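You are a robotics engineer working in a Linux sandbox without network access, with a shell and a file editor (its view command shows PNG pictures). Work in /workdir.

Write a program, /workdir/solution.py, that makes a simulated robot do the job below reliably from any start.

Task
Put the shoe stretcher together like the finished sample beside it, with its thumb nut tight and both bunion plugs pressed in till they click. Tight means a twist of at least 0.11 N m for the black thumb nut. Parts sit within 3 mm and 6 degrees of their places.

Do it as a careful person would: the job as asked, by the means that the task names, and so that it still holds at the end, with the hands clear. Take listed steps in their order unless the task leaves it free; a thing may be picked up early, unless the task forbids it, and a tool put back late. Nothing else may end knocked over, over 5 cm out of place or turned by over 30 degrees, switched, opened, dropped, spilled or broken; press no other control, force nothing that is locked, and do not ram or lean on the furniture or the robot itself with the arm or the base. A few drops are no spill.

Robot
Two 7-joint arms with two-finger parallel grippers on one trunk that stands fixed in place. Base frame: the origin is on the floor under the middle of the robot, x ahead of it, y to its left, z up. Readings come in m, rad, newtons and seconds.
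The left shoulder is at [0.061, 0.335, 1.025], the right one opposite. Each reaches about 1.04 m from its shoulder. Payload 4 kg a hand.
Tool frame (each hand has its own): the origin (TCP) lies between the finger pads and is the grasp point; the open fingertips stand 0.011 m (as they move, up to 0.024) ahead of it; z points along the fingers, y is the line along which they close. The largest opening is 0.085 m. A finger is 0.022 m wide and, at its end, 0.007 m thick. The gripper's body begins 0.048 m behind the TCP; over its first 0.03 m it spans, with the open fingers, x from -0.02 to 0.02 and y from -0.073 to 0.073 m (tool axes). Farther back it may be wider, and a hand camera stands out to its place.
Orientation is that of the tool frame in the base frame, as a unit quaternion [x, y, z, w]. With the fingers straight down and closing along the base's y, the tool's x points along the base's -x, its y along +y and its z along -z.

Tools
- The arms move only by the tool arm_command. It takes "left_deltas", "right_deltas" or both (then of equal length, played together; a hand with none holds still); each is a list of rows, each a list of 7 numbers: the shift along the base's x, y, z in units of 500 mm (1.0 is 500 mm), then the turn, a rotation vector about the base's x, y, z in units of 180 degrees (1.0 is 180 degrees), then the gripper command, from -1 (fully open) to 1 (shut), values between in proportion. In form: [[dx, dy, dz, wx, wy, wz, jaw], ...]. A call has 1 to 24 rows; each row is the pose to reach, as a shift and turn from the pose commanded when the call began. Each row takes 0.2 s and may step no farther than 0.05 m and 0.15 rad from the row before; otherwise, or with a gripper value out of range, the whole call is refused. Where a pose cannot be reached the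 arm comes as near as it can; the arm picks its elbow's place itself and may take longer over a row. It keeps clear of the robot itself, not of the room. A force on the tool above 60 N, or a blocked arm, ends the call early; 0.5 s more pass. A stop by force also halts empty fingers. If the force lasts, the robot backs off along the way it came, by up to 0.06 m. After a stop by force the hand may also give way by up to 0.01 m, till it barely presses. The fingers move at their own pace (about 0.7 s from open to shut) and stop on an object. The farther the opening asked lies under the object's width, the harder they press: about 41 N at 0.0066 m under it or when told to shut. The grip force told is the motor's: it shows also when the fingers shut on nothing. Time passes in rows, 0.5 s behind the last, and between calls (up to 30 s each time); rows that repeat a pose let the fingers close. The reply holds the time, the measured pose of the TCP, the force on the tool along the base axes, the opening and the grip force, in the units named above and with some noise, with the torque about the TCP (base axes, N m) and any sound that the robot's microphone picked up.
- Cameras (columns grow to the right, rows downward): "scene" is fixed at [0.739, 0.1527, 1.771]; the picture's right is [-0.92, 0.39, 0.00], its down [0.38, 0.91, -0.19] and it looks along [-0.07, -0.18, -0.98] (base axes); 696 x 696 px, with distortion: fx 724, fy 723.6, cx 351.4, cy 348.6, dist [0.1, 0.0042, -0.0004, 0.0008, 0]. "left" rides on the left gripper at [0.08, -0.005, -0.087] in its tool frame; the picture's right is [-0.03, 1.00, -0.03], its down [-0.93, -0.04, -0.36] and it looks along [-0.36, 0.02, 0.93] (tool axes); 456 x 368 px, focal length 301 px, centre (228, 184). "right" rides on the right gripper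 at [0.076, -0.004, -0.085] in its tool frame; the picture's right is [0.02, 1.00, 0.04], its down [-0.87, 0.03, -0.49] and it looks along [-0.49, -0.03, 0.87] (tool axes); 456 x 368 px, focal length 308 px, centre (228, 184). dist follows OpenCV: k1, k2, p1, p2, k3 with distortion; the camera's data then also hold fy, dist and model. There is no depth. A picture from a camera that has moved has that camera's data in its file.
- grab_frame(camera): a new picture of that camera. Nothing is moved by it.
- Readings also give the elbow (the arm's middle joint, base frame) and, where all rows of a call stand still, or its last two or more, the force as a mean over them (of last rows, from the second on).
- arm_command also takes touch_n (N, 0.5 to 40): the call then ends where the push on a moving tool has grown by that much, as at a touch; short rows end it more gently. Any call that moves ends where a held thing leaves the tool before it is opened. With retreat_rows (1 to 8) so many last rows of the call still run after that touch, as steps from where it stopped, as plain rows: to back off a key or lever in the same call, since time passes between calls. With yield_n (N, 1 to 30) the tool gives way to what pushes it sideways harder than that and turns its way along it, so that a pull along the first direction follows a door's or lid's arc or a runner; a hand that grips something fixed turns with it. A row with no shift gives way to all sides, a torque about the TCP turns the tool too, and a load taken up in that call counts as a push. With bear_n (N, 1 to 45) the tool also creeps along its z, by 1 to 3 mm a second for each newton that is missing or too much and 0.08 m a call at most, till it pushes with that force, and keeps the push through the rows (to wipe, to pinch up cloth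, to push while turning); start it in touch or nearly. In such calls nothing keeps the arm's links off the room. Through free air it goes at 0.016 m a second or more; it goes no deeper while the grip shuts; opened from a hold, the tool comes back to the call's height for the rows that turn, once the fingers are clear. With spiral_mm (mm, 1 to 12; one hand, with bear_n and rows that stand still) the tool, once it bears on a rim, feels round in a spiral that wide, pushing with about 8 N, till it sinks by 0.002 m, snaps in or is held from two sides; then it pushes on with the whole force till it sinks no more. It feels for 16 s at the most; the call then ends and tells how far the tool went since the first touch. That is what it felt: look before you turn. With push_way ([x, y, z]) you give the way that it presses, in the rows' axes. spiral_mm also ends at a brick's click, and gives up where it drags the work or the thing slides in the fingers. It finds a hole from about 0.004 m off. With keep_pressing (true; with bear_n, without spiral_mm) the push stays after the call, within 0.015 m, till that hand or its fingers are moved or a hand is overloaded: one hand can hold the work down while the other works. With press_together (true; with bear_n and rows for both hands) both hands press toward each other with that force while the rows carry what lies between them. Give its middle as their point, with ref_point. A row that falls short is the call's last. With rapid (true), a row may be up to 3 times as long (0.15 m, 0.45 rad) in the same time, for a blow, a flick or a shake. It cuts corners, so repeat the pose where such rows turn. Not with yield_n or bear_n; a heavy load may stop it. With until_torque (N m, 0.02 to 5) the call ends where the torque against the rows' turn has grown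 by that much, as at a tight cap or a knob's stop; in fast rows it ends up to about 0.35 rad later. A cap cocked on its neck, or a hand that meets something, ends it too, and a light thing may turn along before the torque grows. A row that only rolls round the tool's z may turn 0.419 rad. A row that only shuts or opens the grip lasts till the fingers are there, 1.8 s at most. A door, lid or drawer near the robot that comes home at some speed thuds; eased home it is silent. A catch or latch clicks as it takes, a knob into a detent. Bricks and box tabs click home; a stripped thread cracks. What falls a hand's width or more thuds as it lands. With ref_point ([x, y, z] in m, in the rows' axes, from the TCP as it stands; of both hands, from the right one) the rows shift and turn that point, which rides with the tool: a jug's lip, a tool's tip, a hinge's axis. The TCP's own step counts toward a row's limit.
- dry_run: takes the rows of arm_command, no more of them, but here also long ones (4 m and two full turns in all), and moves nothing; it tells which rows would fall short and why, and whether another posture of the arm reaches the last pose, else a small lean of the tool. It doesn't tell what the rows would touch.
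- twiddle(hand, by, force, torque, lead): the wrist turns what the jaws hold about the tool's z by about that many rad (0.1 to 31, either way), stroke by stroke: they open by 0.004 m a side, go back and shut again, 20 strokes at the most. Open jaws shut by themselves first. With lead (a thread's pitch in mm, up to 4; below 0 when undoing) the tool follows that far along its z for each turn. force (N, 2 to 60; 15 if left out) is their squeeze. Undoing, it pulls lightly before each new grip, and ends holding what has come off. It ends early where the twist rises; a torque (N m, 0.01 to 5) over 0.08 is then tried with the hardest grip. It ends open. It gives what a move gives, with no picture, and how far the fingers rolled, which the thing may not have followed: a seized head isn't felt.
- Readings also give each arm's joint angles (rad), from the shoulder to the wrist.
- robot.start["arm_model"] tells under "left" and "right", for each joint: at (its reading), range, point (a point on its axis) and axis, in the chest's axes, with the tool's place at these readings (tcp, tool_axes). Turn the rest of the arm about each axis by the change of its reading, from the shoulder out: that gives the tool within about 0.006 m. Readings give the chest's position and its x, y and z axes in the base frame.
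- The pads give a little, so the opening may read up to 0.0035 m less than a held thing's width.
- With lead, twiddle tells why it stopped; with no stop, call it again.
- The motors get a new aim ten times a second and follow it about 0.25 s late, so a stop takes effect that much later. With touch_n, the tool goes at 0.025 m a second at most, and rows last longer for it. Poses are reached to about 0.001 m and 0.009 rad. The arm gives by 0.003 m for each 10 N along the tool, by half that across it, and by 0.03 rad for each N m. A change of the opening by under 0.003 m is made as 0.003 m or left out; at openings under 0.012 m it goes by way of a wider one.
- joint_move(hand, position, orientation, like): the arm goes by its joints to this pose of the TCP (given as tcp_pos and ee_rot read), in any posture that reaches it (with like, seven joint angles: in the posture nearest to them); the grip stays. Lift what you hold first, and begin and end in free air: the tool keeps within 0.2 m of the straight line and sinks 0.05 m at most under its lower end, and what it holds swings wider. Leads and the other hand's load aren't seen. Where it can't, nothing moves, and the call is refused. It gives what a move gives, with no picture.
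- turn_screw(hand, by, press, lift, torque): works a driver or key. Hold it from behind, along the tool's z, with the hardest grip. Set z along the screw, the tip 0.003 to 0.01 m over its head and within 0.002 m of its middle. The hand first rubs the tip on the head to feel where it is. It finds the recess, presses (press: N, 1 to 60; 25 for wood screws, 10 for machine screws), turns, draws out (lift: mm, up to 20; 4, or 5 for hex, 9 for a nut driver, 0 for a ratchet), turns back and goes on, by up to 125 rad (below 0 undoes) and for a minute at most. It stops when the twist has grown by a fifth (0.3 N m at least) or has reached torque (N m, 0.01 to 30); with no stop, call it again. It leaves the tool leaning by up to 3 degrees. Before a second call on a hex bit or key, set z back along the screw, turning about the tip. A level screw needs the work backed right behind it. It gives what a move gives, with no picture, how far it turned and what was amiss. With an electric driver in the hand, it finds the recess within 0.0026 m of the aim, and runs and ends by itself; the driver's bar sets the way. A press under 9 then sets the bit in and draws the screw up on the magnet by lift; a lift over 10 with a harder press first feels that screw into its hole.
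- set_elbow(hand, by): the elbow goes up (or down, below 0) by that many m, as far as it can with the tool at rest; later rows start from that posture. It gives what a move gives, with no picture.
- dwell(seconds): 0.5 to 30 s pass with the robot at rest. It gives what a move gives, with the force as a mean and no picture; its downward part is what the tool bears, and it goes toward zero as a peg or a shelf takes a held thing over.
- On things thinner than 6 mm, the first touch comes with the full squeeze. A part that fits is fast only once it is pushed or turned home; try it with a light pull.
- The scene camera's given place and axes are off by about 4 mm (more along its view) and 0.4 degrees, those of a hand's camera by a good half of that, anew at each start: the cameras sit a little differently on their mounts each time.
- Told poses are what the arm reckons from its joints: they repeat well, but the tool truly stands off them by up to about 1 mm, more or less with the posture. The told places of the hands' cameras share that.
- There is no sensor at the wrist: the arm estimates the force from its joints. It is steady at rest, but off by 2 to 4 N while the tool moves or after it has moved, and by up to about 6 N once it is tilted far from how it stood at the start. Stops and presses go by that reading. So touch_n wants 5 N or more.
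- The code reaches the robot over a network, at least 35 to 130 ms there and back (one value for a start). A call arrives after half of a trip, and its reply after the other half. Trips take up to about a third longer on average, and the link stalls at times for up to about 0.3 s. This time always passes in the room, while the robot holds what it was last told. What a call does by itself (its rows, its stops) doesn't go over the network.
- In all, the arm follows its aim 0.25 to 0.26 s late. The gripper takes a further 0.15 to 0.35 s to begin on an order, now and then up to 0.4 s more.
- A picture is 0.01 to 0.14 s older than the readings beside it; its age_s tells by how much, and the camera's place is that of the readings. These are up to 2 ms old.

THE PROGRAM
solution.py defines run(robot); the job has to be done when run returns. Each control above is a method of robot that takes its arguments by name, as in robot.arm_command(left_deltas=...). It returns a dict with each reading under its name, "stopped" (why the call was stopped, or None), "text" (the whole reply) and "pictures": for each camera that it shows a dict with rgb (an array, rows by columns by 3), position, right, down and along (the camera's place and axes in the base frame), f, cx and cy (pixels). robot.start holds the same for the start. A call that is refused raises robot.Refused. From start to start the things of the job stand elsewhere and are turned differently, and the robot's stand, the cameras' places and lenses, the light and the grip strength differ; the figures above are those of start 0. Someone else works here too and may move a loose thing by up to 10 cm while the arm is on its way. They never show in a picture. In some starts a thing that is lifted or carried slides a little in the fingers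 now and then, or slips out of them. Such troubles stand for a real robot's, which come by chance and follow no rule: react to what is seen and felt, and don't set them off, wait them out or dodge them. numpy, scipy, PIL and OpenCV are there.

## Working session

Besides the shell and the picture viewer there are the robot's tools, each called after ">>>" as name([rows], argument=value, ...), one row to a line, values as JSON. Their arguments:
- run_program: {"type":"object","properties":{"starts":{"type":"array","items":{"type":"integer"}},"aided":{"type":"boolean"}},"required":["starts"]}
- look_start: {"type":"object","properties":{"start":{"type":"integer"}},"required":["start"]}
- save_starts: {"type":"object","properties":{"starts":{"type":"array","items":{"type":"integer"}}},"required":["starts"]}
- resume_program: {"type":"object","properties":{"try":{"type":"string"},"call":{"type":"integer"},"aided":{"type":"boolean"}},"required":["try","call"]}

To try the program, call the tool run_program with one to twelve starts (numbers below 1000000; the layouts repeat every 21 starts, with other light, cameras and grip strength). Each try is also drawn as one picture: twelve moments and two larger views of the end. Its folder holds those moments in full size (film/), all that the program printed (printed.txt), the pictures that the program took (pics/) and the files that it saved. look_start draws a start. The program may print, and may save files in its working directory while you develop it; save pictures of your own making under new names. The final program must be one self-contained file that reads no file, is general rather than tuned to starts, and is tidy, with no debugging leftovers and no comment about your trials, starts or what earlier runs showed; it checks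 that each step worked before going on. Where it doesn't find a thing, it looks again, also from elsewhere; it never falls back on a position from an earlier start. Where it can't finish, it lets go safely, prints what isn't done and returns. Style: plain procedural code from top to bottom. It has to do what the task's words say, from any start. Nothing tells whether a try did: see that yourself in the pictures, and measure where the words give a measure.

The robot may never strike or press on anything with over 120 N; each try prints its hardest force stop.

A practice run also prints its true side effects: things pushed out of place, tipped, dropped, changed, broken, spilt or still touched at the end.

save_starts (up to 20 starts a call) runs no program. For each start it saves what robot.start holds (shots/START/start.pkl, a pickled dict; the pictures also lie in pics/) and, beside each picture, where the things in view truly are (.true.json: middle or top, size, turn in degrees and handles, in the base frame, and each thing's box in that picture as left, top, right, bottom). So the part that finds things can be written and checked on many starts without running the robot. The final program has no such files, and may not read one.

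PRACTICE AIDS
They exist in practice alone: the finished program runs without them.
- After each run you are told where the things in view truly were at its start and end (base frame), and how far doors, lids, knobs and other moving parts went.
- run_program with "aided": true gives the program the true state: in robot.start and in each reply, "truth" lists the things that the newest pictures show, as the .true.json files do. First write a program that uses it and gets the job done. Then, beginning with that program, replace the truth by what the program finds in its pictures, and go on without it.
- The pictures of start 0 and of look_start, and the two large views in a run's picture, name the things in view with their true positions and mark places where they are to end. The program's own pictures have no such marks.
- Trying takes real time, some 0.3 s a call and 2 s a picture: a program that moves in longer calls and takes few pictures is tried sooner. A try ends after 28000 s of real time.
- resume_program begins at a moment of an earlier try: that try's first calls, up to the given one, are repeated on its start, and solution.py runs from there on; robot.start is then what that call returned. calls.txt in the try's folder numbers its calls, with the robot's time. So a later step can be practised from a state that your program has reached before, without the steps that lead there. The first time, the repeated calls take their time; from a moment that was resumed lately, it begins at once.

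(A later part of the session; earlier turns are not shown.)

```bash
cd /workdir; ls runs/004_start0 runs/004_start0/pics | head -150; cut -c1-260 runs/004_start0/printed.txt | head -90; head -20 runs/004_start0/calls.txt | cut -c1-200
```

```text
runs/004_start0:
calls.txt
film
film.png
log.pkl
pics
printed.txt
solution.py

runs/004_start0/pics:
000_left.json
000_left.png
000_right.json
000_right.png
000_scene.json
000_scene.png
002_right.json
002_right.png
005_right.json
005_right.png
007_right.json
007_right.png
009_right.json
009_right.png
012_right.json
012_right.png
014_right.json
014_right.png
016_right.json
016_right.png
019_right.json
019_right.png
021_right.json
021_right.png
023_right.json
023_right.png
026_right.json
026_right.png
028_right.json
028_right.png
030_right.json
030_right.png
033_right.json
033_right.png
035_right.json
035_right.png
037_right.json
037_right.png
041_left.json
041_left.png
043_left.json
043_left.png
046_left.json
046_left.png
048_left.json
048_left.png
051_left.json
051_left.png
053_left.json
053_left.png
055_left.json
055_left.png
058_left.json
058_left.png
061_left.json
061_left.png
063_left.json
063_left.png
066_left.json
066_left.png
068_left.json
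068_left.png
070_left.json
070_left.png
073_left.json
073_left.png
075_left.json
075_left.png
077_left.json
077_left.png
080_left.json
080_left.png
082_left.json
082_left.png
084_left.json
084_left.png
087_left.json
087_left.png
[{'name': 'stretcher spindle', 'centre': [0.749, 0.02, 0.766], 'size': [0.308, 0.065, 0.063], 'yaw': -90.0, 'tilt': 0, 'foot_top_z': [0.734, 0.797]}, {'name': 'long toe block', 'centre': [0.783, -0.242, 0.754], 'size': [0.136, 0.036, 0.039], 'yaw': 47.0, 'tilt
move right [ 0.7157 -0.0706  0.8512] err [ 0.1 -0.  -0.2] [-0.11  0.11 -0.11] F [-0.8, -0.3, 0.2] w 0.0853 t 2.7 None [0.272, 1.248, -0.635, 0.412, 0.599, 1.559, 2.627]
clock: 2.7
left_tcp_pos: [0.4434, 0.1218, 1.0889]
left_ee_rot: [0.0, 1.0, 0.0, 0.0]
left_ft_force: [0.1, -0.2, 0.0]
left_ft_torque: [0.01, 0.06, -0.03]
left_gripper_width: 0.0853
left_finger_force: 0.0
left_joint angles: [0.148, 0.34, -0.508, 1.353, 0.162, 1.491, 2.498]
left_elbow: [0.197, 0.316, 1.422]
right_tcp_pos: [0.7158, -0.0706, 0.851]
right_ee_rot: [0.001, 1.0, -0.001, -0.001]
right_ft_force: [-0.8, -0.3, 0.2]
right_ft_torque: [-0.08, 0.03, -0.2]
right_gripper_width: 0.0853
right_finger_force: 0.1
right_joint angles: [0.272, 1.248, -0.635, 0.412, 0.599, 1.559, 2.627]
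right_elbow: [0.4448, -0.229, 1.1621]
right joints allow a turn about the tool's z of: [5.76, -0.349]
chest position: [-0.0001, -0.0002, 1.0248]
chest axes: [[1.0, 0.0001, 0.0], [-0.0001, 1.0, 0.0], [0.0, 0.0, 1.0]]
dict_keys(['stopped', 'text', 'clock', 'left_tcp_pos', 'left_ee_rot', 'left_ft_force', 'left_ft_torque', 'left_gripper_width', 'left_finger_force', 'left_joint angles', 'left_elbow', 'right_tcp_pos', 'right_ee_rot', 'right_ft_force', 'right_ft_torque', 'right_
taken
dict_keys(['stopped', 'text', 'taken', 'truth', 'pictures'])
move right [ 0.7242 -0.0834  0.8339] err [ 0.3 -0.2 -0.5] [0.08 0.14 0.31] F [-0.8, 0.2, -0.5] w 0.0853 t 5.1 None [0.204, 1.363, -1.225, 0.396, 1.173, 1.635, 3.07]
move right [ 0.7328 -0.061   0.8339] err [-0.2  0.3  0.1] [-0.06 -0.22 -0.31] F [-0.1, -0.5, -0.6] w 0.0853 t 7.5 None [0.344, 1.401, -1.11, 0.12, 1.098, 1.684, 2.187]
move right [ 0.7439 -0.0555  0.8339] err [-7.9 -4.6 -1. ] [ 0.14 -0.47 14.22] F [-0.5, -0.5, 0.6] w 0.0853 t 9.2 None [0.375, 1.419, -1.11, 0.031, 1.107, 1.7, 1.986]
move right [ 0.7579 -0.0566  0.8339] err [-18.4  -4.2  -0.9] [ 0.   -0.99 33.9 ] F [-1.9, 0.6, -0.5] w 0.0853 t 10.8 None [0.379, 1.422, -1.098, 0.019, 1.096, 1.693, 1.768]
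move right [ 0.7712 -0.0685  0.8339] err [-26.9   1.1  -1.2] [-0.75 -1.25 54.85] F [-1.3, 0.8, -0.7] w 0.0853 t 12.6 None [0.37, 1.422, -1.073, 0.019, 1.082, 1.686, 1.412]
move right [ 0.7734 -0.0855  0.8339] err [-27.    1.1  -1.6] [-1.51 -0.58 54.56] F [-1.0, 0.9, 0.1] w 0.0853 t 14.5 None [0.33, 1.408, -1.04, 0.08, 1.056, 1.681, 0.696]
move right [ 0.7975 -0.2484  0.8265] err [-27.    2.4  -1.1] [-1.26 -0.69 54.81] F [-0.8, 0.6, -0.7] w 0.0853 t 16.3 None [-0.021, 1.337, -1.016, 0.415, 0.993, 1.56, 0.768]
move right [ 0.7015 -0.2704  0.8265] err [-27.3   1.2  -0.8] [-1.5  -0.7  54.72] F [0.9, 0.6, -0.2] w 0.0853 t 17.9 None [-0.3, 1.155, -1.066, 1.121, 0.993, 1.339, 0.447]
move right [ 0.6696 -0.1788  0.8048] err [-27.3   1.2  -1.7] [-1.51 -0.58 54.81] F [-0.6, -0.4, 0.2] w 0.0853 t 19.2 None [-0.162, 1.161, -1.044, 1.204, 1.004, 1.279, 0.25]
move right [ 0.7914 -0.2285  0.8265] err [-28.2   2.4  -2.5] [ 0.59 -1.43 54.93] F [-1.0, 0.3, -0.6] w 0.0853 t 22.2 None [-0.044, 1.37, -1.26, 0.468, 1.192, 1.59, 2.129]
move right [ 0.6954 -0.2505  0.8265] err [-26.5   2.   -2.2] [ 0.51 -1.52 54.93] F [0.1, -0.2, -0.2] w 0.0853 t 24.3 None [-0.326, 1.257, -1.292, 1.131, 1.164, 1.44, 1.792]
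move right [ 0.6681 -0.1635  0.8048] err [-26.6   1.5  -1.9] [ 0.25 -1.43 54.89] F [-0.5, -1.6, 0.0] w 0.0853 t 25.7 None [-0.195, 1.269, -1.271, 1.197, 1.183, 1.391, 1.602]
move right [ 0.7695 -0.2336  0.8265] err [-52.9  16.9  -7.5] [ 1.39  0.   31.94] F [-0.1, 0.3, 0.3] w 0.0853 t 29.5 None [-0.161, 1.468, -1.682, 0.794, 1.552, 1.714, 3.054]
move right [ 0.6735 -0.2556  0.8265] err [-53.   16.8  -6.8] [ 1.39  0.   31.79] F [-0.5, 0.3, -0.7] w 0.0853 t 31.0 None [-0.382, 1.478, -1.723, 1.321, 1.501, 1.724, 2.744]
move right [ 0.6515 -0.1639  0.8048] err [-53.   17.   -7.8] [ 1.28  0.12 31.8 ] F [-0.8, -0.4, 0.5] w 0.0853 t 32.4 None [-0.218, 1.506, -1.691, 1.335, 1.52, 1.689, 2.573]
move right [ 0.5  -0.35  1.  ] err [-52.8  17.8  -7.2] [ 1.51  0.12 31.94] F [2.0, 0.4, 0.1] w 0.0853 t 35.4 None [-0.808, 1.093, -1.923, 1.724, 1.011, 1.789, 2.627]
move left [0.8824 0.1018 0.8597] err [-157.8    7.7   80.5] [-0.11 -0.11 -0.11] F [-0.4, -0.7, 1.0] w 0.0853 t 38.4 None [0.316, 1.258, -0.365, 0.019, 0.363, 1.864, 2.819]
move left [0.8824 0.2818 0.8597] err [-157.3    6.9   80.9] [-0.34  0.   -0.23] F [-0.5, -1.2, 0.1] w 0.0853 t 40.4 None [-0.044, 1.019, -0.401, 0.586, 0.335, 1.573, 2.969]
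move left [0.7614 0.0818 0.8497] err [-157.4    7.6   81.2] [ 0.11 -0.11  0.  ] F [-0.1, -0.4, -0.1] w 0.0853 t 42.3 None [0.225, 0.812, -0.428, 1.07, 0.319, 1.319, 2.531]
move left [0.6554 0.3228 0.8597] err [-158.     8.1   81.8] [-0.23 -0.11 -0.11] F [-0.5, -0.2, -0.1] w 0.0853 t 44.4 None [-0.36, 0.461, -0.51, 1.686, 0.248, 1.058, 2.916]
move left [0.6274 0.1318 0.8297] err [-157.     8.6   81.4] [0. 0. 0.] F [-0.5, -0.8, 0.8] w 0.0853 t 46.9 None [0.096, 0.534, -0.499, 1.682, 0.293, 1.0, 2.445]
move left [0.88   0.1075 0.8597] err [-157.9    8.2   81. ] [-0.03  0.11 -0.41] F [-0.1, -0.4, 0.3] w 0.0853 t 49.4 None [0.286, 1.189, -0.307, 0.185, 0.291, 1.778, 2.304]
move left [0.88   0.2875 0.8597] err [-157.4    6.6   80.1] [-0.05 -0.25  0.06] F [-0.5, -1.4, 0.7] w 0.0853 t 51.9 None [-0.04, 0.997, -0.337, 0.627, 0.279, 1.541, 2.485]
move left [0.759  0.0875 0.8497] err [-157.7    8.2   80.7] [-0.05 -0.25  0.06] F [-0.4, -0.3, 0.9] w 0.0853 t 54.6 None [0.248, 0.782, -0.339, 1.105, 0.248, 1.288, 2.079]
move left [0.653  0.3285 0.8597] err [-156.5    6.9   80.4] [-0.05 -0.25  0.06] F [-0.1, -0.2, 0.5] w 0.0853 t 57.4 None [-0.293, 0.438, -0.394, 1.698, 0.188, 1.038, 2.478]
move left [0.625  0.1375 0.8297] err [-157.9    8.1   81.6] [-0.17 -0.28  0.06] F [0.4, -0.7, 1.0] w 0.0853 t 59.9 None [0.148, 0.501, -0.4, 1.709, 0.229, 0.974, 2.009]
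move left [0.8806 0.0934 0.8597] err [-185.1   12.3   78.5] [ 0.07 -0.15  7.48] F [-0.2, 0.4, 1.2] w 0.0853 t 64.6 None [0.126, 1.253, -1.527, 0.513, 1.375, 1.824, 3.056]
move left [0.8806 0.2734 0.8597] err [-185.5  -52.    76.8] [-0.33 -0.24  7.84] F [-0.1, -0.7, 0.4] w 0.0853 t 66.4 None [-0.143, 1.325, -1.815, 0.764, 1.571, 1.909, 3.053]
move left [0.7596 0.0734 0.8497] err [-185.1  -51.7   76.9] [ 0.1  -0.4   7.95] F [0.1, 0.0, -0.4] w 0.0853 t 68.3 None [0.094, 1.237, -1.609, 1.044, 1.306, 1.766, 2.532]
move left [0.6536 0.3144 0.8597] err [-185.4  -51.7   77.3] [-0.41 -0.46  7.81] F [0.4, 0.0, 1.9] w 0.0853 t 70.5 None [-0.593, 1.199, -1.85, 1.765, 1.15, 1.745, 2.442]
move left [0.6256 0.1234 0.8297] err [-185.2  -53.    77.4] [-0.04 -0.11  7.84] F [0.9, -1.2, 0.8] w 0.0853 t 72.2 None [-0.106, 1.19, -1.682, 1.646, 1.183, 1.646, 2.128]
move left [0.8718 0.0876 0.8597] err [-284.7  -37.5   64.8] [-0.16  0.33 27.95] F [-1.5, -0.2, 0.6] w 0.0853 t 74.7 None [0.082, 1.414, -1.981, 1.056, 1.628, 2.002, 3.065]
move left [0.8718 0.2676 0.8597] err [-286.5 -133.3   64.5] [-0.33 -0.   28.46] F [-0.7, -0.6, 0.3] w 0.0853 t 76.2 None [-0.103, 1.45, -2.044, 1.236, 1.609, 2.053, 3.063]
move left [0.7508 0.0676 0.8497] err [-287.2 -133.7   64.7] [-0.08 -0.08 28.46] F [0.2, -1.0, 0.2] w 0.0853 t 78.2 None [0.255, 1.267, -1.674, 1.225, 1.318, 1.766, 2.693]
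move left [0.6448 0.3086 0.8597] err [-286.8 -133.5   64.3] [-0.41 -0.08 28.46] F [-1.1, -0.6, 1.3] w 0.0853 t 80.4 None [-0.353, 1.216, -1.951, 2.019, 1.084, 1.73, 2.44]
move left [0.6168 0.1176 0.8297] err [-286.7 -133.9   64.3] [-0.25  0.08 28.36] F [-0.7, -0.7, 0.3] w 0.0853 t 82.9 None [0.173, 1.216, -1.707, 1.742, 1.201, 1.634, 2.265]
1 2.7 s arm_command
2 2.9 s grab_frame
3 5.1 s arm_command
4 5.2 s grab_frame
5 7.5 s arm_command
6 7.7 s grab_frame
7 9.2 s arm_command
8 9.4 s grab_frame
9 10.8 s arm_command
10 10.9 s grab_frame
11 12.6 s arm_command
12 12.7 s grab_frame
13 14.5 s arm_command
14 14.6 s grab_frame
15 16.3 s arm_command
16 16.4 s grab_frame
17 17.9 s arm_command
18 18.0 s grab_frame
19 19.2 s arm_command
20 19.4 s grab_frame
```

```bash
cd /workdir; cat > dev/mont.py <<'EOF'
import sys,pickle,cv2,numpy as np
def mont(ims,cols,out,scale=1,labels=None):
    ims=[cv2.resize(i,None,fx=scale,fy=scale,interpolation=cv2.INTER_CUBIC) if scale!=1 else i.copy() for i in ims]
    H=max(i.shape[0] for i in ims); W=max(i.shape[1] for i in ims)
    rows=(len(ims)+cols-1)//cols
    M=np.zeros((rows*H,cols*W,3),np.uint8)
    for k,i in enumerate(ims):
        i=np.ascontiguousarray(i)
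        if labels: cv2.putText(i,str(labels[k]),(3,14),0,0.5,(255,255,0),1)
        M[k//cols*H:k//cols*H+i.shape[0],k%cols*W:k%cols*W+i.shape[1]]=i
    cv2.imwrite(out,M[...,::-1])
if __name__=='__main__':
    L=pickle.load(open(sys.argv[1],'rb'))
    idx=eval(sys.argv[2])
    mont([L[i]['rgb'] for i in idx],int(sys.argv[3]),'/workdir/v/a.png',float(sys.argv[4]),[f"{i} {L[i]['tag']}" for i in idx])
EOF
python3 dev/mont.py runs/004_start0/log.pkl "[1,4,6,7,11,12]" 3 1.5
```

```text
(no output)
```

View /workdir/v/a.png

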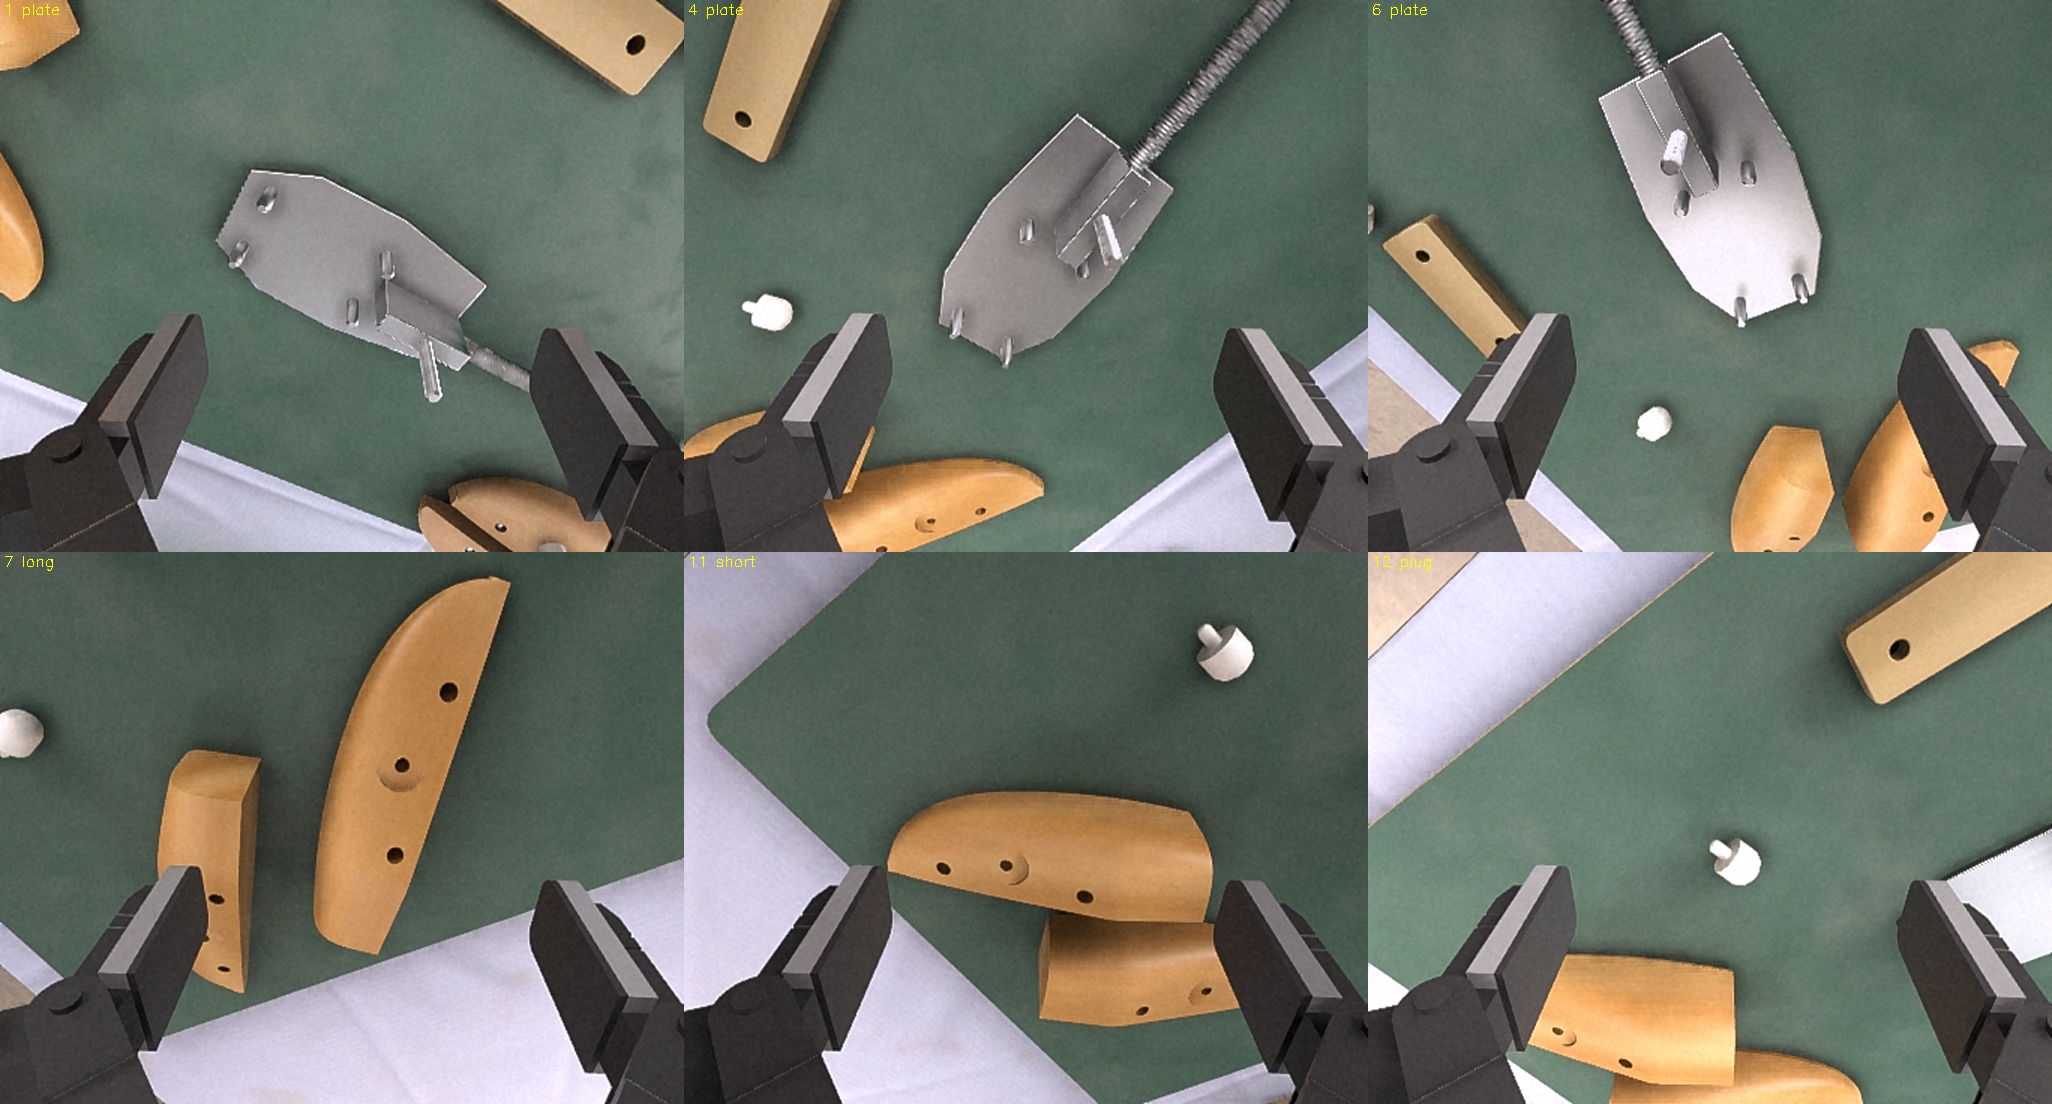

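```bash
cd /workdir; python3 dev/mont.py runs/004_start0/log.pkl "[0,2,8,9,13,15,16,17,19,20,21,22]" 4 1
```

```text
(no output)
```

View /workdir/v/a.png

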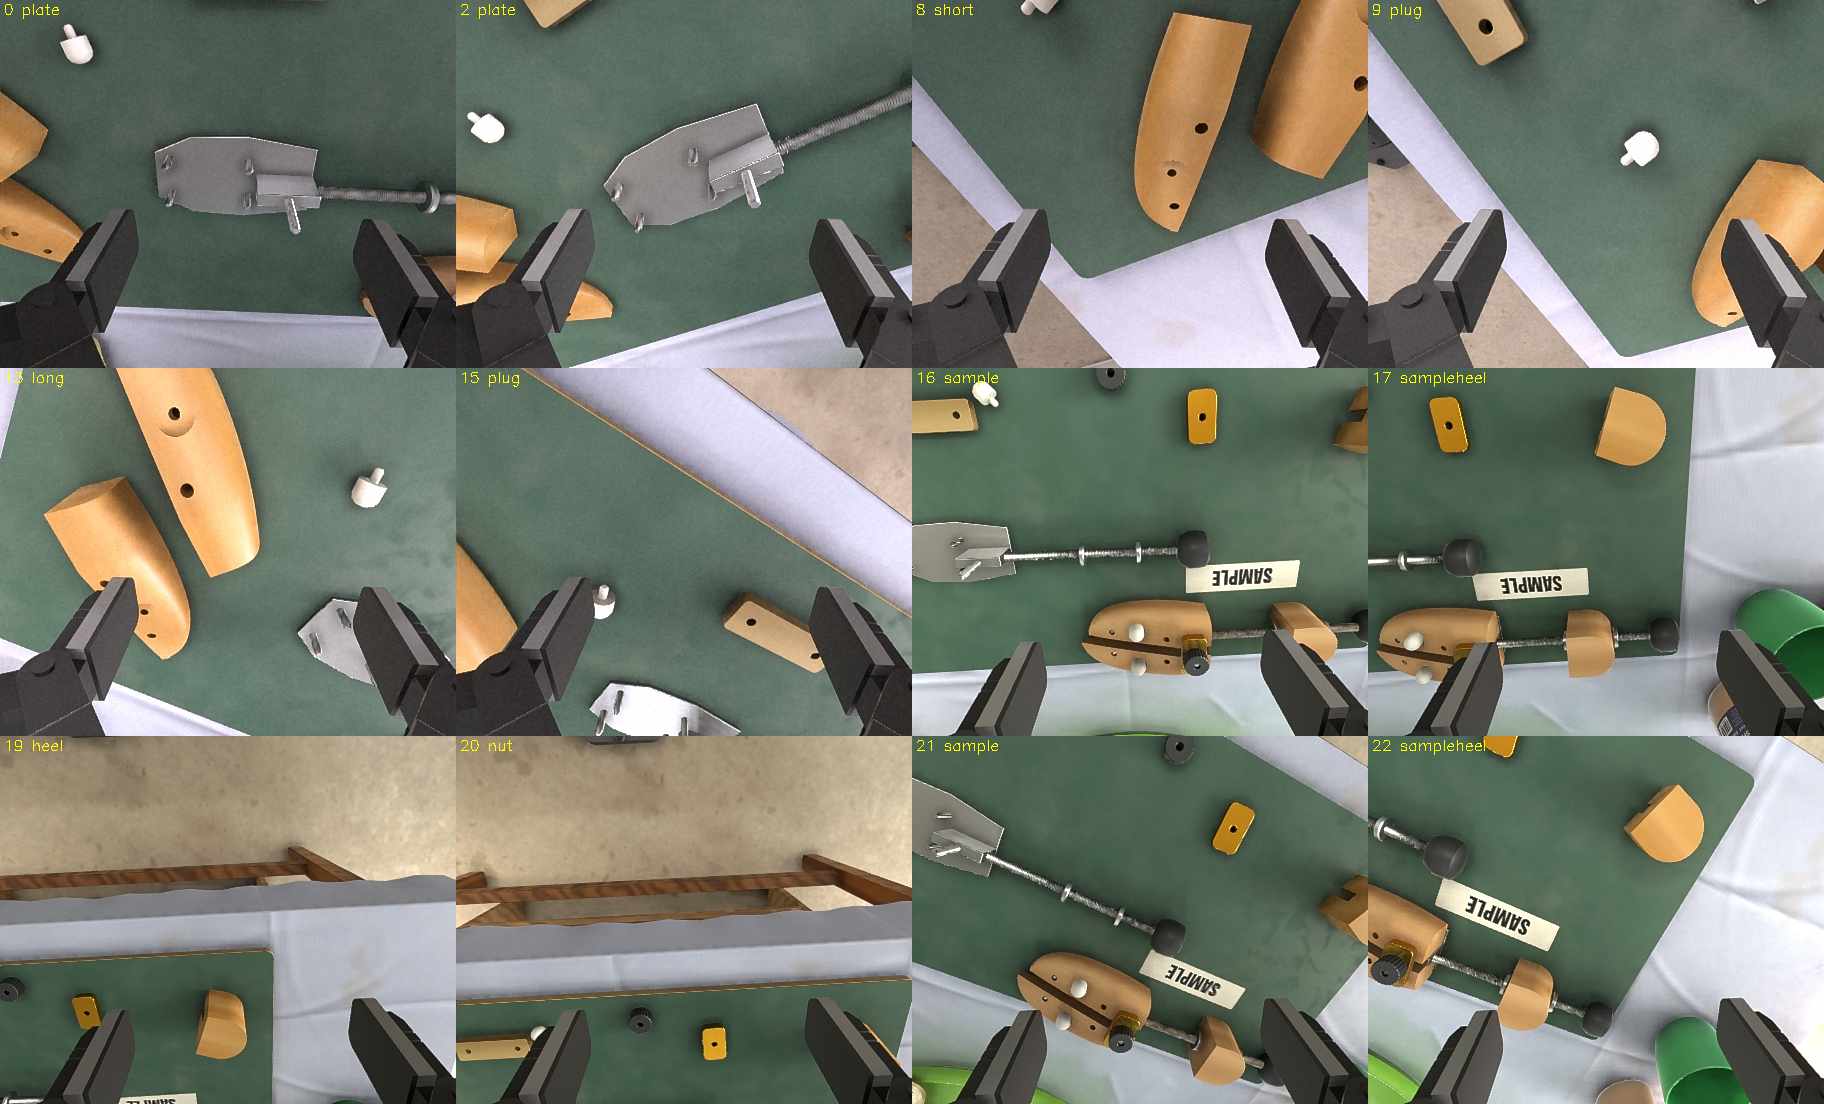

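```bash
cd /workdir; grep -m1 "dict_keys(\['stopped', 'text', 'clock" runs/004_start0/printed.txt | cut -c250-900; python3 -c "
import pickle,numpy as np
from scipy.spatial.transform import Rotation as Rot
np.set_printoptions(precision=3,suppress=True,linewidth=200)
for s in range(0,40,3):
    st=pickle.load(open(f'shots/{s}/start.pkl','rb'))
    for h in ('left','right'):
        pic=st['pictures'][h]
        p=np.array(st[h+'_tcp_pos']); R=Rot.from_quat(st[h+'_ee_rot']).as_matrix()
        print(s,h,R.T@(pic['position']-p),R.T@pic['along'],R.T@pic['right'],pic['f'],pic['cx'],pic.get('dist'), np.array(st[h+'_joint angles']))
    print(st['chest position'], st['pictures']['scene']['f'],st['pictures']['scene'].get('dist'))
"
python3 -c "
import cv2,numpy as np
a=cv2.imread('runs/004_start0/pics/016_right.png'); b=cv2.imread('runs/004_start0/pics/041_left.png')
cv2.imwrite('v/a.png',np.vstack([cv2.resize(a[195:],None,fx=4,fy=4,interpolation=cv2.INTER_CUBIC),cv2.resize(b[250:],None,fx=4,fy=4,interpolation=cv2.INTER_CUBIC)]))"
```

```text
e', 'right_gripper_width', 'right_finger_force', 'right_joint angles', 'right_elbow', "right joints allow a turn about the tool's z of", 'chest position', 'chest axes', 'truth', 'pictures']) dict_keys([])
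0 left [ 0.081 -0.005 -0.087] [-0.36   0.019  0.933] [-0.032  0.999 -0.033] 301.2 228.0 None [ 0.148  0.34  -0.508  1.353  0.162  1.491  2.498]
0 right [ 0.076 -0.004 -0.085] [-0.496 -0.026  0.868] [0.016 0.999 0.039] 307.6 228.0 None [-0.387  0.475 -0.867  1.585  0.374  1.26   2.595]
[-0.0001, -0.0002, 1.0248] 724.0 [ 0.1    0.004 -0.     0.001  0.   ]
3 left [ 0.075 -0.002 -0.081] [-0.391  0.057  0.919] [-0.007  0.998 -0.065] 349.5 228.0 None [-0.695  0.56  -1.396  1.443  0.552  1.587  2.48 ]
3 right [ 0.084 -0.002 -0.085] [-0.361 -0.014  0.932] [0.046 0.998 0.033] 311.1 228.0 None [ 0.347  0.466 -0.396  1.4    0.178  1.311  2.391]
[0.0002, 0.0001, 1.0249] 666.7 [ 0.09  -0.029 -0.001 -0.     0.   ]
6 left [ 0.082  0.001 -0.085] [-0.408 -0.028  0.912] [0.031 0.998 0.045] 303.9 228.0 None [ 0.164  0.611 -0.515  1.257  0.293  1.346  2.477]
6 right [ 0.082 -0.003 -0.081] [-0.371  0.059  0.927] [ 0.012  0.998 -0.058] 290.6 228.0 None [-0.567  0.648 -1.299  1.562  0.634  1.414  2.361]
[-0.0, -0.0, 1.0249] 665.9 [ 0.07  -0.027 -0.002  0.     0.   ]
9 left [ 0.075 -0.005 -0.081] [-0.474 -0.066  0.878] [0.046 0.994 0.1  ] 348.7 228.0 None [ 0.106  0.59  -0.545  1.316  0.302  1.316  2.491]
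9 right [ 0.081  0.004 -0.084] [-0.368  0.01   0.93 ] [ 0.007  1.    -0.008] 357.8 228.0 None [-0.799  0.609 -1.485  1.567  0.607  1.524  2.442]
[0.0, 0.0001, 1.0248] 795.9 [ 0.1   -0.033  0.001  0.     0.   ]
12 left [ 0.076  0.003 -0.086] [-0.484  0.03   0.875] [ 0.033  0.999 -0.015] 326.0 228.0 None [-0.049  0.565 -0.695  1.37   0.361  1.335  2.489]
12 right [ 0.081 -0.004 -0.085] [-0.496  0.064  0.866] [ 0.089  0.996 -0.023] 321.5 228.0 None [-0.637  0.602 -1.358  1.499  0.588  1.51   2.423]
[0.0, 0.0001, 1.0248] 707.2 [ 0.073 -0.033 -0.     0.001  0.   ]
15 left [ 0.081 -0.006 -0.082] [-0.423  0.013  0.906] [-0.052  0.998 -0.038] 295.1 228.0 None [ 0.068  0.391 -0.642  1.454  0.236  1.374  2.421]
15 right [ 0.081 -0.001 -0.083] [-0.366 -0.051  0.929] [0.045 0.996 0.073] 357.4 228.0 None [-0.218  0.23  -0.724  1.552  0.154  1.419  2.627]
[-0.0001, -0.0001, 1.0249] 739.4 [ 0.1   -0.025 -0.001  0.     0.   ]
18 left [ 0.075 -0.002 -0.08 ] [-0.451 -0.03   0.892] [-0.037  0.999  0.016] 293.4 228.0 None [-0.143  0.555 -0.744  1.47   0.382  1.267  2.499]
18 right [ 0.074 -0.    -0.082] [-0.394  0.051  0.918] [ 0.108  0.994 -0.009] 359.7 228.0 None [-0.654  0.576 -1.164  1.454  0.527  1.454  2.634]
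[-0.0002, -0.0001, 1.0248] 780.2 [ 0.069 -0.018  0.     0.001  0.   ]
21 left [ 0.084  0.    -0.085] [-0.434 -0.01   0.901] [-0.045  0.999 -0.011] 294.4 228.0 None [ 0.007  0.553 -0.627  1.34   0.323  1.347  2.51 ]
21 right [ 0.079 -0.005 -0.081] [-0.353  0.01   0.936] [0.03 1.   0.  ] 298.2 228.0 None [-0.45   0.564 -1.114  1.491  0.508  1.401  2.456]
[0.0001, 0.0001, 1.0248] 787.6 [ 0.1   -0.009  0.001  0.     0.   ]
24 left [ 0.08  -0.006 -0.083] [-0.481 -0.04   0.876] [-0.097  0.995 -0.008] 308.1 228.0 None [ 0.11   0.726  0.937  1.23  -0.571  1.449 -2.379]
24 right [ 0.079  0.005 -0.081] [-0.356  0.071  0.932] [-0.024  0.996 -0.086] 351.0 228.0 None [ 0.194  0.632 -0.496  1.262  0.295  1.318  2.461]
[0.0, -0.0001, 1.0248] 813.1 [ 0.064 -0.009  0.     0.     0.   ]
27 left [ 0.079 -0.    -0.086] [-0.373  0.014  0.928] [0.067 0.998 0.012] 299.5 228.0 None [-0.058  0.543 -0.705  1.326  0.346  1.396  2.508]
27 right [ 0.076  0.004 -0.081] [-0.437 -0.018  0.899] [0.052 0.998 0.045] 318.7 228.0 None [-0.635  0.595 -1.351  1.494  0.579  1.511  2.431]
[0.0001, -0.0, 1.0248] 676.6 [ 0.064 -0.003  0.    -0.001  0.   ]
30 left [ 0.079 -0.003 -0.087] [-0.376  0.042  0.926] [-0.064  0.995 -0.071] 320.2 228.0 None [ 0.4    0.417 -0.311  1.232  0.122  1.51   2.45 ]
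30 right [ 0.081 -0.003 -0.082] [-0.426 -0.011  0.904] [-0.025  1.    -0.   ] 295.6 228.0 None [-0.588  0.592 -0.986  1.513  0.503  1.307  2.69 ]
[-0.0001, -0.0001, 1.0247] 838.9 [ 0.072 -0.02   0.     0.001  0.   ]
33 left [ 0.08   0.005 -0.081] [-0.451  0.061  0.891] [-0.02   0.997 -0.079] 288.0 228.0 None [ 0.016  0.344 -0.649  1.44   0.208  1.426  2.475]
33 right [ 0.082  0.004 -0.084] [-0.45   0.059  0.891] [ 0.055  0.998 -0.038] 298.2 228.0 None [-0.578  0.524 -1.239  1.419  0.494  1.541  2.51 ]
[-0.0001, -0.0001, 1.0249] 765.5 [ 0.1   -0.025 -0.    -0.     0.   ]
36 left [ 0.078  0.002 -0.081] [-0.495  0.022  0.869] [-0.034  0.998 -0.045] 334.8 228.0 None [ 0.061  0.574 -0.614  1.264  0.323  1.401  2.487]
36 right [ 0.081 -0.003 -0.08 ] [-0.428  0.017  0.903] [ 0.009  1.    -0.014] 326.5 228.0 None [-0.731  0.7   -1.501  1.609  0.702  1.496  2.328]
[-0.0001, -0.0, 1.0246] 839.3 [ 0.083 -0.017  0.002 -0.001  0.   ]
39 left [ 0.079 -0.004 -0.086] [-0.399 -0.053  0.915] [0.059 0.995 0.083] 349.9 228.0 None [ 0.01   0.309 -0.609  1.443  0.18   1.443  2.527]
39 right [ 0.076  0.003 -0.084] [-0.452 -0.04   0.891] [0.009 0.999 0.049] 331.6 228.0 None [ 0.642  0.565  1.148  1.518 -0.52   1.395 -2.602]
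[0.0002, -0.0001, 1.0248] 773.2 [ 0.1   -0.037 -0.     0.     0.   ]
```

View /workdir/v/a.png

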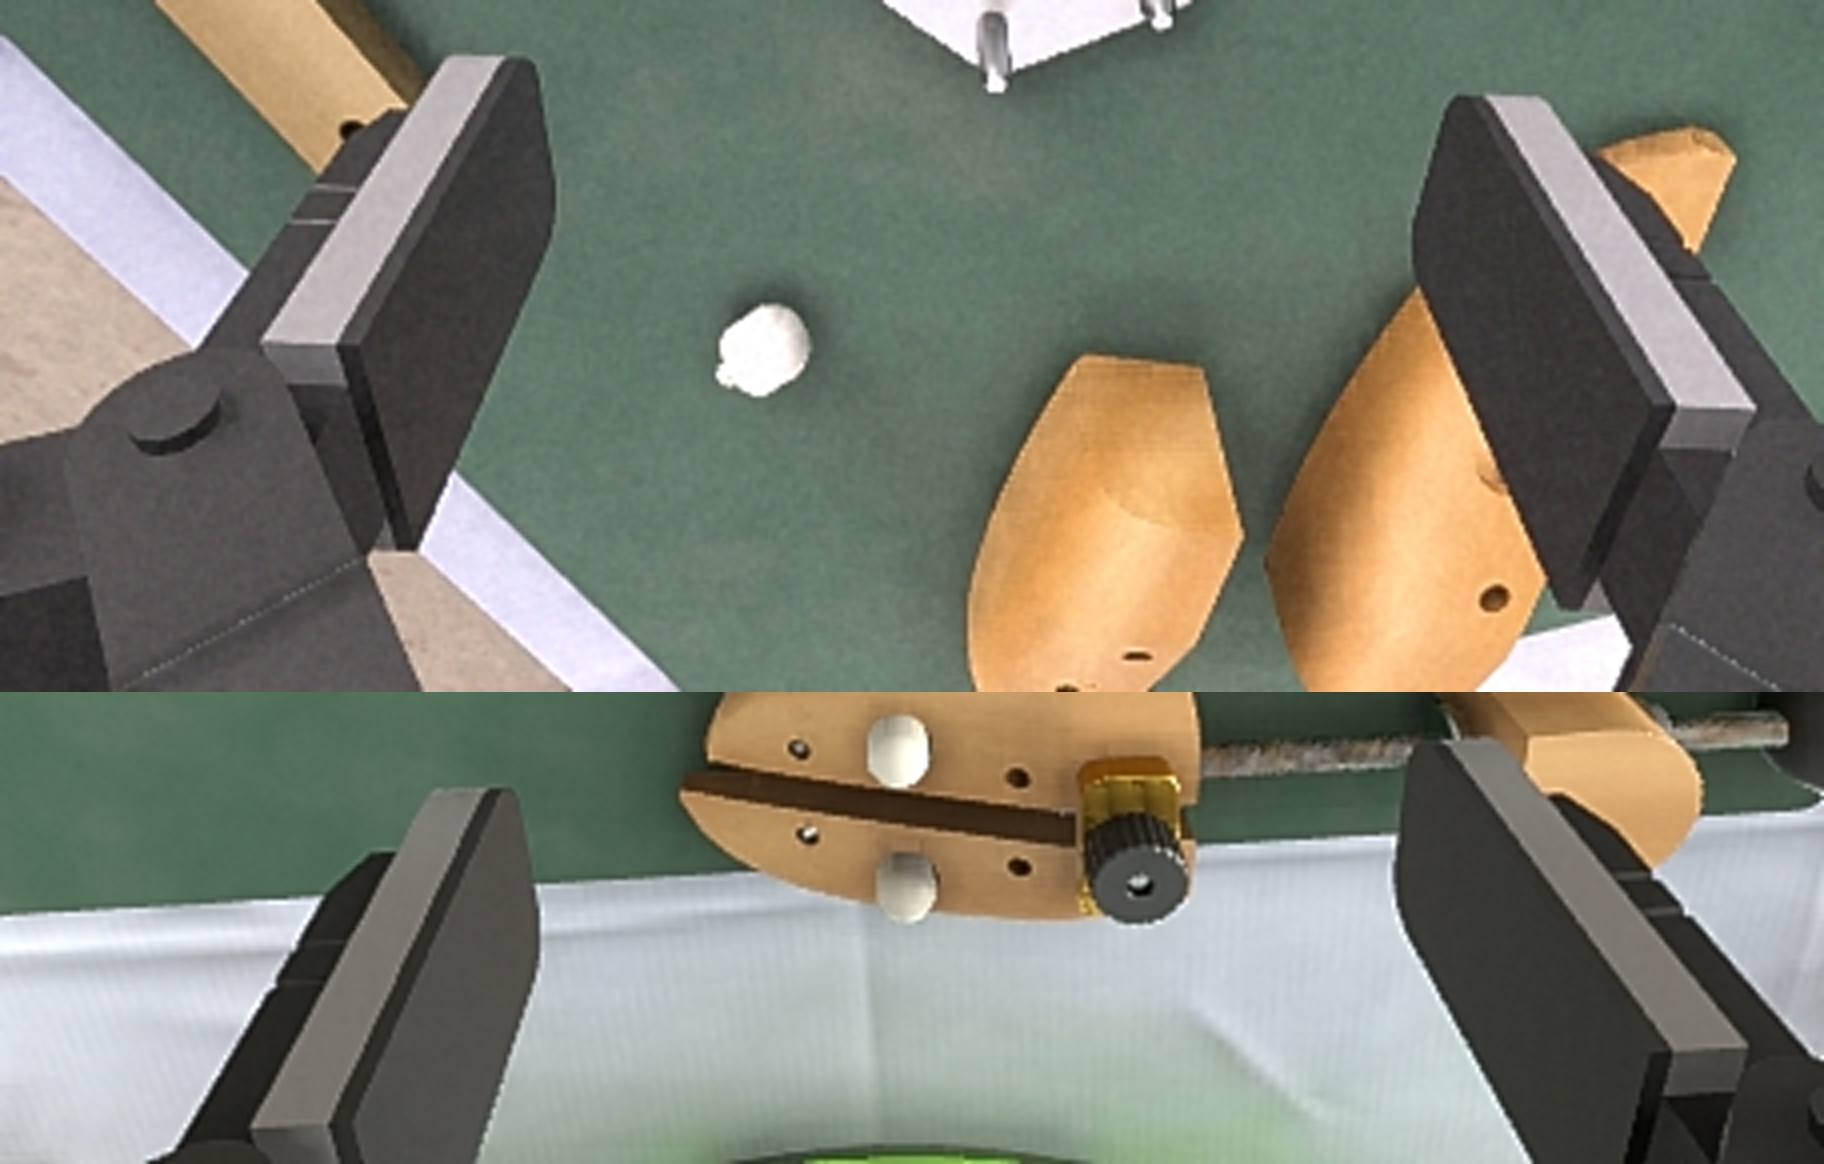

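```bash
cd /workdir; cat > dev/kin.py <<'EOF'
import numpy as np, pickle, cv2, time
from scipy.spatial.transform import Rotation as Rot
np.set_printoptions(precision=4,suppress=True,linewidth=200)
S={}
UP=np.array([0,0,1.])
DOWN=np.diag([-1.,1.,-1.])
SIDE={'left':1,'right':-1}
UPPER,FORE,HAND=0.4208,0.3143,0.3095
def unit(v): return np.asarray(v,float)/(np.linalg.norm(v)+1e-12)
def rot(v): return Rot.from_rotvec(v).as_matrix()
def rz(a): return rot([0,0,a])
def ry(a): return rot([0,a,0])
def rx(a): return rot([a,0,0])
def rvec(R): return Rot.from_matrix(R).as_rotvec()
def wrap(a): return (a+np.pi)%(2*np.pi)-np.pi
def between(a,b):
    c=np.cross(a,b); return unit(c)*np.arctan2(np.linalg.norm(c),np.dot(a,b))
def posture(h,p,R,swivel=0.6):
    """stretch, wrist bend, wrist roll, elbow, wrist"""
    sh=np.array([0.06,0.33*SIDE[h],1.025]); w=p-HAND*R[:,2]
    d=np.linalg.norm(w-sh); u=(w-sh)/d; dd=min(d,UPPER+FORE-1e-4)
    a=(UPPER**2-FORE**2+dd**2)/(2*dd); r=np.sqrt(max(UPPER**2-a*a,0))
    up=unit(UP-u*u[2]); out=np.cross(up,u)*SIDE[h]
    e=sh+a*u+r*(np.cos(swivel)*up+np.sin(swivel)*out)
    b=between(unit(w-e),R[:,2]); ax=unit(b)
    roll=np.arctan2(-ax@R[:,0],-ax@R[:,1])
    return d,np.linalg.norm(b),roll,e,w
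def split(R):
    sw=between(-UP,R[:,2]); M=rot(-sw)@R@DOWN
    return sw,np.arctan2(M[1,0],M[0,0])
def join(sw,yaw): return rot(sw)@rz(yaw)@DOWN
def init(robot):
    S['robot']=robot; S['last']=robot.start; S['log']=[]; S['jaw']={'left':-1.,'right':-1.}
def meas(h):
    r=S['last']; return np.array(r[h+'_tcp_pos']),Rot.from_quat(r[h+'_ee_rot']).as_matrix()
def jawof(w): return float(np.clip(1-2*w/0.085,-1,1))
def play(h,poses,**kw):
    p0,R0=meas(h); rows=[]; prev=np.zeros(3)
    for p,R in poses:
        w=rvec(R@R0.T)
        rows.append([float(x) for x in [*((p-p0)/0.5),*(w/np.pi),S['jaw'][h]]])
    r=S['robot'].arm_command(**{h+'_deltas':rows},**kw); S['last']=r
    return r
def move(h,p,R=None,step=0.04,hold=0,quiet=False,**kw):
    p0,R0=meas(h); p=np.array(p,float); R=R0 if R is None else R
    s0,y0=split(R0); s1,y1=split(R)
    dy=wrap(y1-y0)
    if abs(dy)>0.2:
        dq=posture(h,p,R)[2]-S['last'][h+'_joint angles'][6]
        dy=dq+wrap(dy-dq)
    N=max(1,int(np.ceil(max(np.linalg.norm(p-p0)/step,(abs(dy)+np.linalg.norm(s1-s0))/0.135))))
    poses=[(p0+(p-p0)*t,join(s0+(s1-s0)*t,y0+dy*t)) for t in np.arange(1,N+1)/N]
    poses+=[poses[-1]]*hold
    for i in range(0,len(poses),22):
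        r=play(h,poses[i:i+22],**kw)
        if r['stopped']: break
    mp,mR=meas(h)
    if not quiet: print('move',h,p,'err',np.round((mp-p)*1000,1),np.round(np.degrees(rvec(mR@R.T)),2),'F',r[h+'_ft_force'],'w',r[h+'_gripper_width'],'t',r['clock'],r['stopped'],r[h+'_joint angles'],np.round(posture(h,p,R)[:3],2))
    return r
def grip(h,w):
    S['jaw'][h]=jawof(w)
    r=S['robot'].arm_command(**{h+'_deltas':[[0,0,0,0,0,0,S['jaw'][h]]]*2}); S['last']=r
    print('grip',h,w,r[h+'_gripper_width'],r[h+'_finger_force'],r[h+'_ft_force'],r['clock'])
    return r
def snap(cam,tag=''):
    r=S['robot'].grab_frame(camera=cam)
    pic=dict(r['pictures'][cam]); pic['tag']=tag; pic['cam']=cam; pic['truth']=r.get('truth')
    if cam!='scene': pic['tcp'],pic['R']=meas(cam); pic['width']=S['last'][cam+'_gripper_width']; pic['q']=S['last'][cam+'_joint angles']
    S['log'].append(pic)
    return pic
def save(): pickle.dump(S['log'],open('log.pkl','wb'))
def camtool(h):
    pic=S['robot'].start['pictures'][h]; s=S['robot'].start
    p=np.array(s[h+'_tcp_pos']); R=Rot.from_quat(s[h+'_ee_rot']).as_matrix()
    return R.T@(pic['position']-p), R.T@np.array(pic['along']), R.T@np.array(pic['down'])
def ok(h,p,R):
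    d,b,roll,e,w=posture(h,p,R)
    return 0.33<d<0.725 and 0.3<b<1.95 and abs(roll)<2.9 and w[0]>0.25
def view(h,target,R,dist,tag,zmin):
    c,a,dn=camtool(h); a=unit(a-0.15*dn)
    p=np.array(target)-R@(c+a*dist)
    while p[2]<zmin and dist<0.3:
        dist+=0.005; p=np.array(target)-R@(c+a*dist)
    if not ok(h,p,R) or p[2]<zmin: return False
    move(h,p,R,hold=2); snap(h,tag); return True
def thing(name,k=0): return [t for t in S['robot'].start['truth'] if name in t['name']][k]
EOF
python3 -c "
import sys; sys.path.insert(0,'dev')
from kin import *
for s in (0,3,24,39):
    st=pickle.load(open(f'shots/{s}/start.pkl','rb')); S['last']=st
    for h in SIDE: print(posture(h,*meas(h)),st[h+'_joint angles'],st[h+'_elbow'])
"
cat dev/kin.py > solution.py; cat >> solution.py <<'EOF'
def run(robot):
    init(robot)
    zb=thing('spindle')['foot_top_z'][0]
    sp=thing('spindle'); u=rz(np.radians(sp['yaw']))[:,0]
    def orbit(h,c,tag,dist=0.15,tilts=(-0.2,0.55),n=6):
        for j,tilt in enumerate(tilts):
            ys=np.linspace(0.1,-5.1,n)
            for yaw in (ys if j%2==0 else ys[::-1]):
                view(h,c,rz(yaw)@ry(-tilt)@DOWN,dist,tag,zb+(0.085 if tilt>0 else 0.09))
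    move('left',[0.4,0.4,1.0],DOWN)
    h='right'
    move(h,[0.65,-0.17,0.85],DOWN)
    for w in (0.085,0.06,0.045,0.03,0.015,0,0.085):
        grip(h,w); snap(h,'finger')
    orbit(h,thing('long')['centre'],'long',0.16)
    orbit(h,thing('short')['centre'],'short',0.16)
    orbit(h,np.array(sp['centre'])+0.1*u-[0,0,0.015],'plate',0.17,n=8)
    orbit(h,thing('plug',1)['centre'],'plug')
    move(h,[0.4,-0.4,1.0],DOWN)
    h='left'
    move(h,[0.64,0.15,0.85],DOWN)
    for w in (0.085,0.06,0.045,0.03,0.015,0,0.085):
        grip(h,w); snap(h,'finger')
    orbit(h,thing('heel')['centre'],'heel',n=8)
    orbit(h,thing('bridge')['centre'],'bridge',n=4)
    orbit(h,thing('nut')['centre'],'nut',n=4)
    orbit(h,np.array(sp['centre'])-0.07*u-[0,0,0.015],'collar',n=5)
    for yaw in (0.1,-0.4,-0.9):
        view(h,[0.787,0.1,0.76],rz(yaw)@ry(-0.5)@DOWN,0.17,'sample',zb+0.1)
        view(h,[0.8,0.27,0.76],rz(yaw)@ry(-0.5)@DOWN,0.17,'sample',zb+0.1)
    save()
EOF
```

```text
(np.float64(0.5743288953204428), np.float64(1.5740435671757644), np.float64(2.228737110204796), array([0.2517, 0.3707, 1.3974]), array([0.4434, 0.1216, 1.3984])) [0.148, 0.34, -0.508, 1.353, 0.162, 1.491, 2.498] [0.197, 0.316, 1.422]
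(np.float64(0.5162468119124283), np.float64(1.3234593599394942), np.float64(-2.4507570533719916), array([ 0.2489, -0.4404,  1.3844]), array([ 0.4844, -0.2472,  1.307 ])) [-0.387, 0.475, -0.867, 1.585, 0.374, 1.26, 2.595] [0.2309, -0.408, 1.4009]
(np.float64(0.5494437638071624), np.float64(1.5351726750545074), np.float64(2.5730864764337245), array([0.2001, 0.4492, 1.4035]), array([0.4652, 0.2806, 1.3928])) [-0.695, 0.56, -1.396, 1.443, 0.552, 1.587, 2.48] [0.2211, 0.478, 1.3849]
(np.float64(0.5638252042888461), np.float64(1.4085127287308812), np.float64(-2.107079004837928), array([ 0.2969, -0.3264,  1.3727]), array([ 0.4554, -0.0597,  1.3225])) [0.347, 0.466, -0.396, 1.4, 0.178, 1.311, 2.391] [0.2381, -0.272, 1.4021]
(np.float64(0.6083751102593079), np.float64(1.4286909242259174), np.float64(3.1159740568506975), array([0.2608, 0.5259, 1.3387]), array([0.5719, 0.5179, 1.2948])) [0.11, 0.726, 0.937, 1.23, -0.571, 1.449, -2.379] [0.3419, 0.3069, 1.3359]
(np.float64(0.5938405004712966), np.float64(1.3958538382087584), np.float64(-2.279592045467377), array([ 0.3344, -0.3271,  1.344 ]), array([ 0.5354, -0.0917,  1.2893])) [0.194, 0.632, -0.496, 1.262, 0.295, 1.318, 2.461] [0.303, -0.289, 1.3659]
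(np.float64(0.552558499512807), np.float64(1.5315412661001804), np.float64(2.2533447663719337), array([0.2379, 0.3929, 1.4011]), array([0.4346, 0.1481, 1.3882])) [0.01, 0.309, -0.609, 1.443, 0.18, 1.443, 2.527] [0.1839, 0.335, 1.427]
(np.float64(0.5448987612391867), np.float64(1.3784912515420502), np.float64(-2.73275922885339), array([ 0.2353, -0.4755,  1.3788]), array([ 0.5184, -0.3529,  1.3187])) [0.642, 0.565, 1.148, 1.518, -0.52, 1.395, -2.602] [0.25, -0.1988, 1.3771]
```

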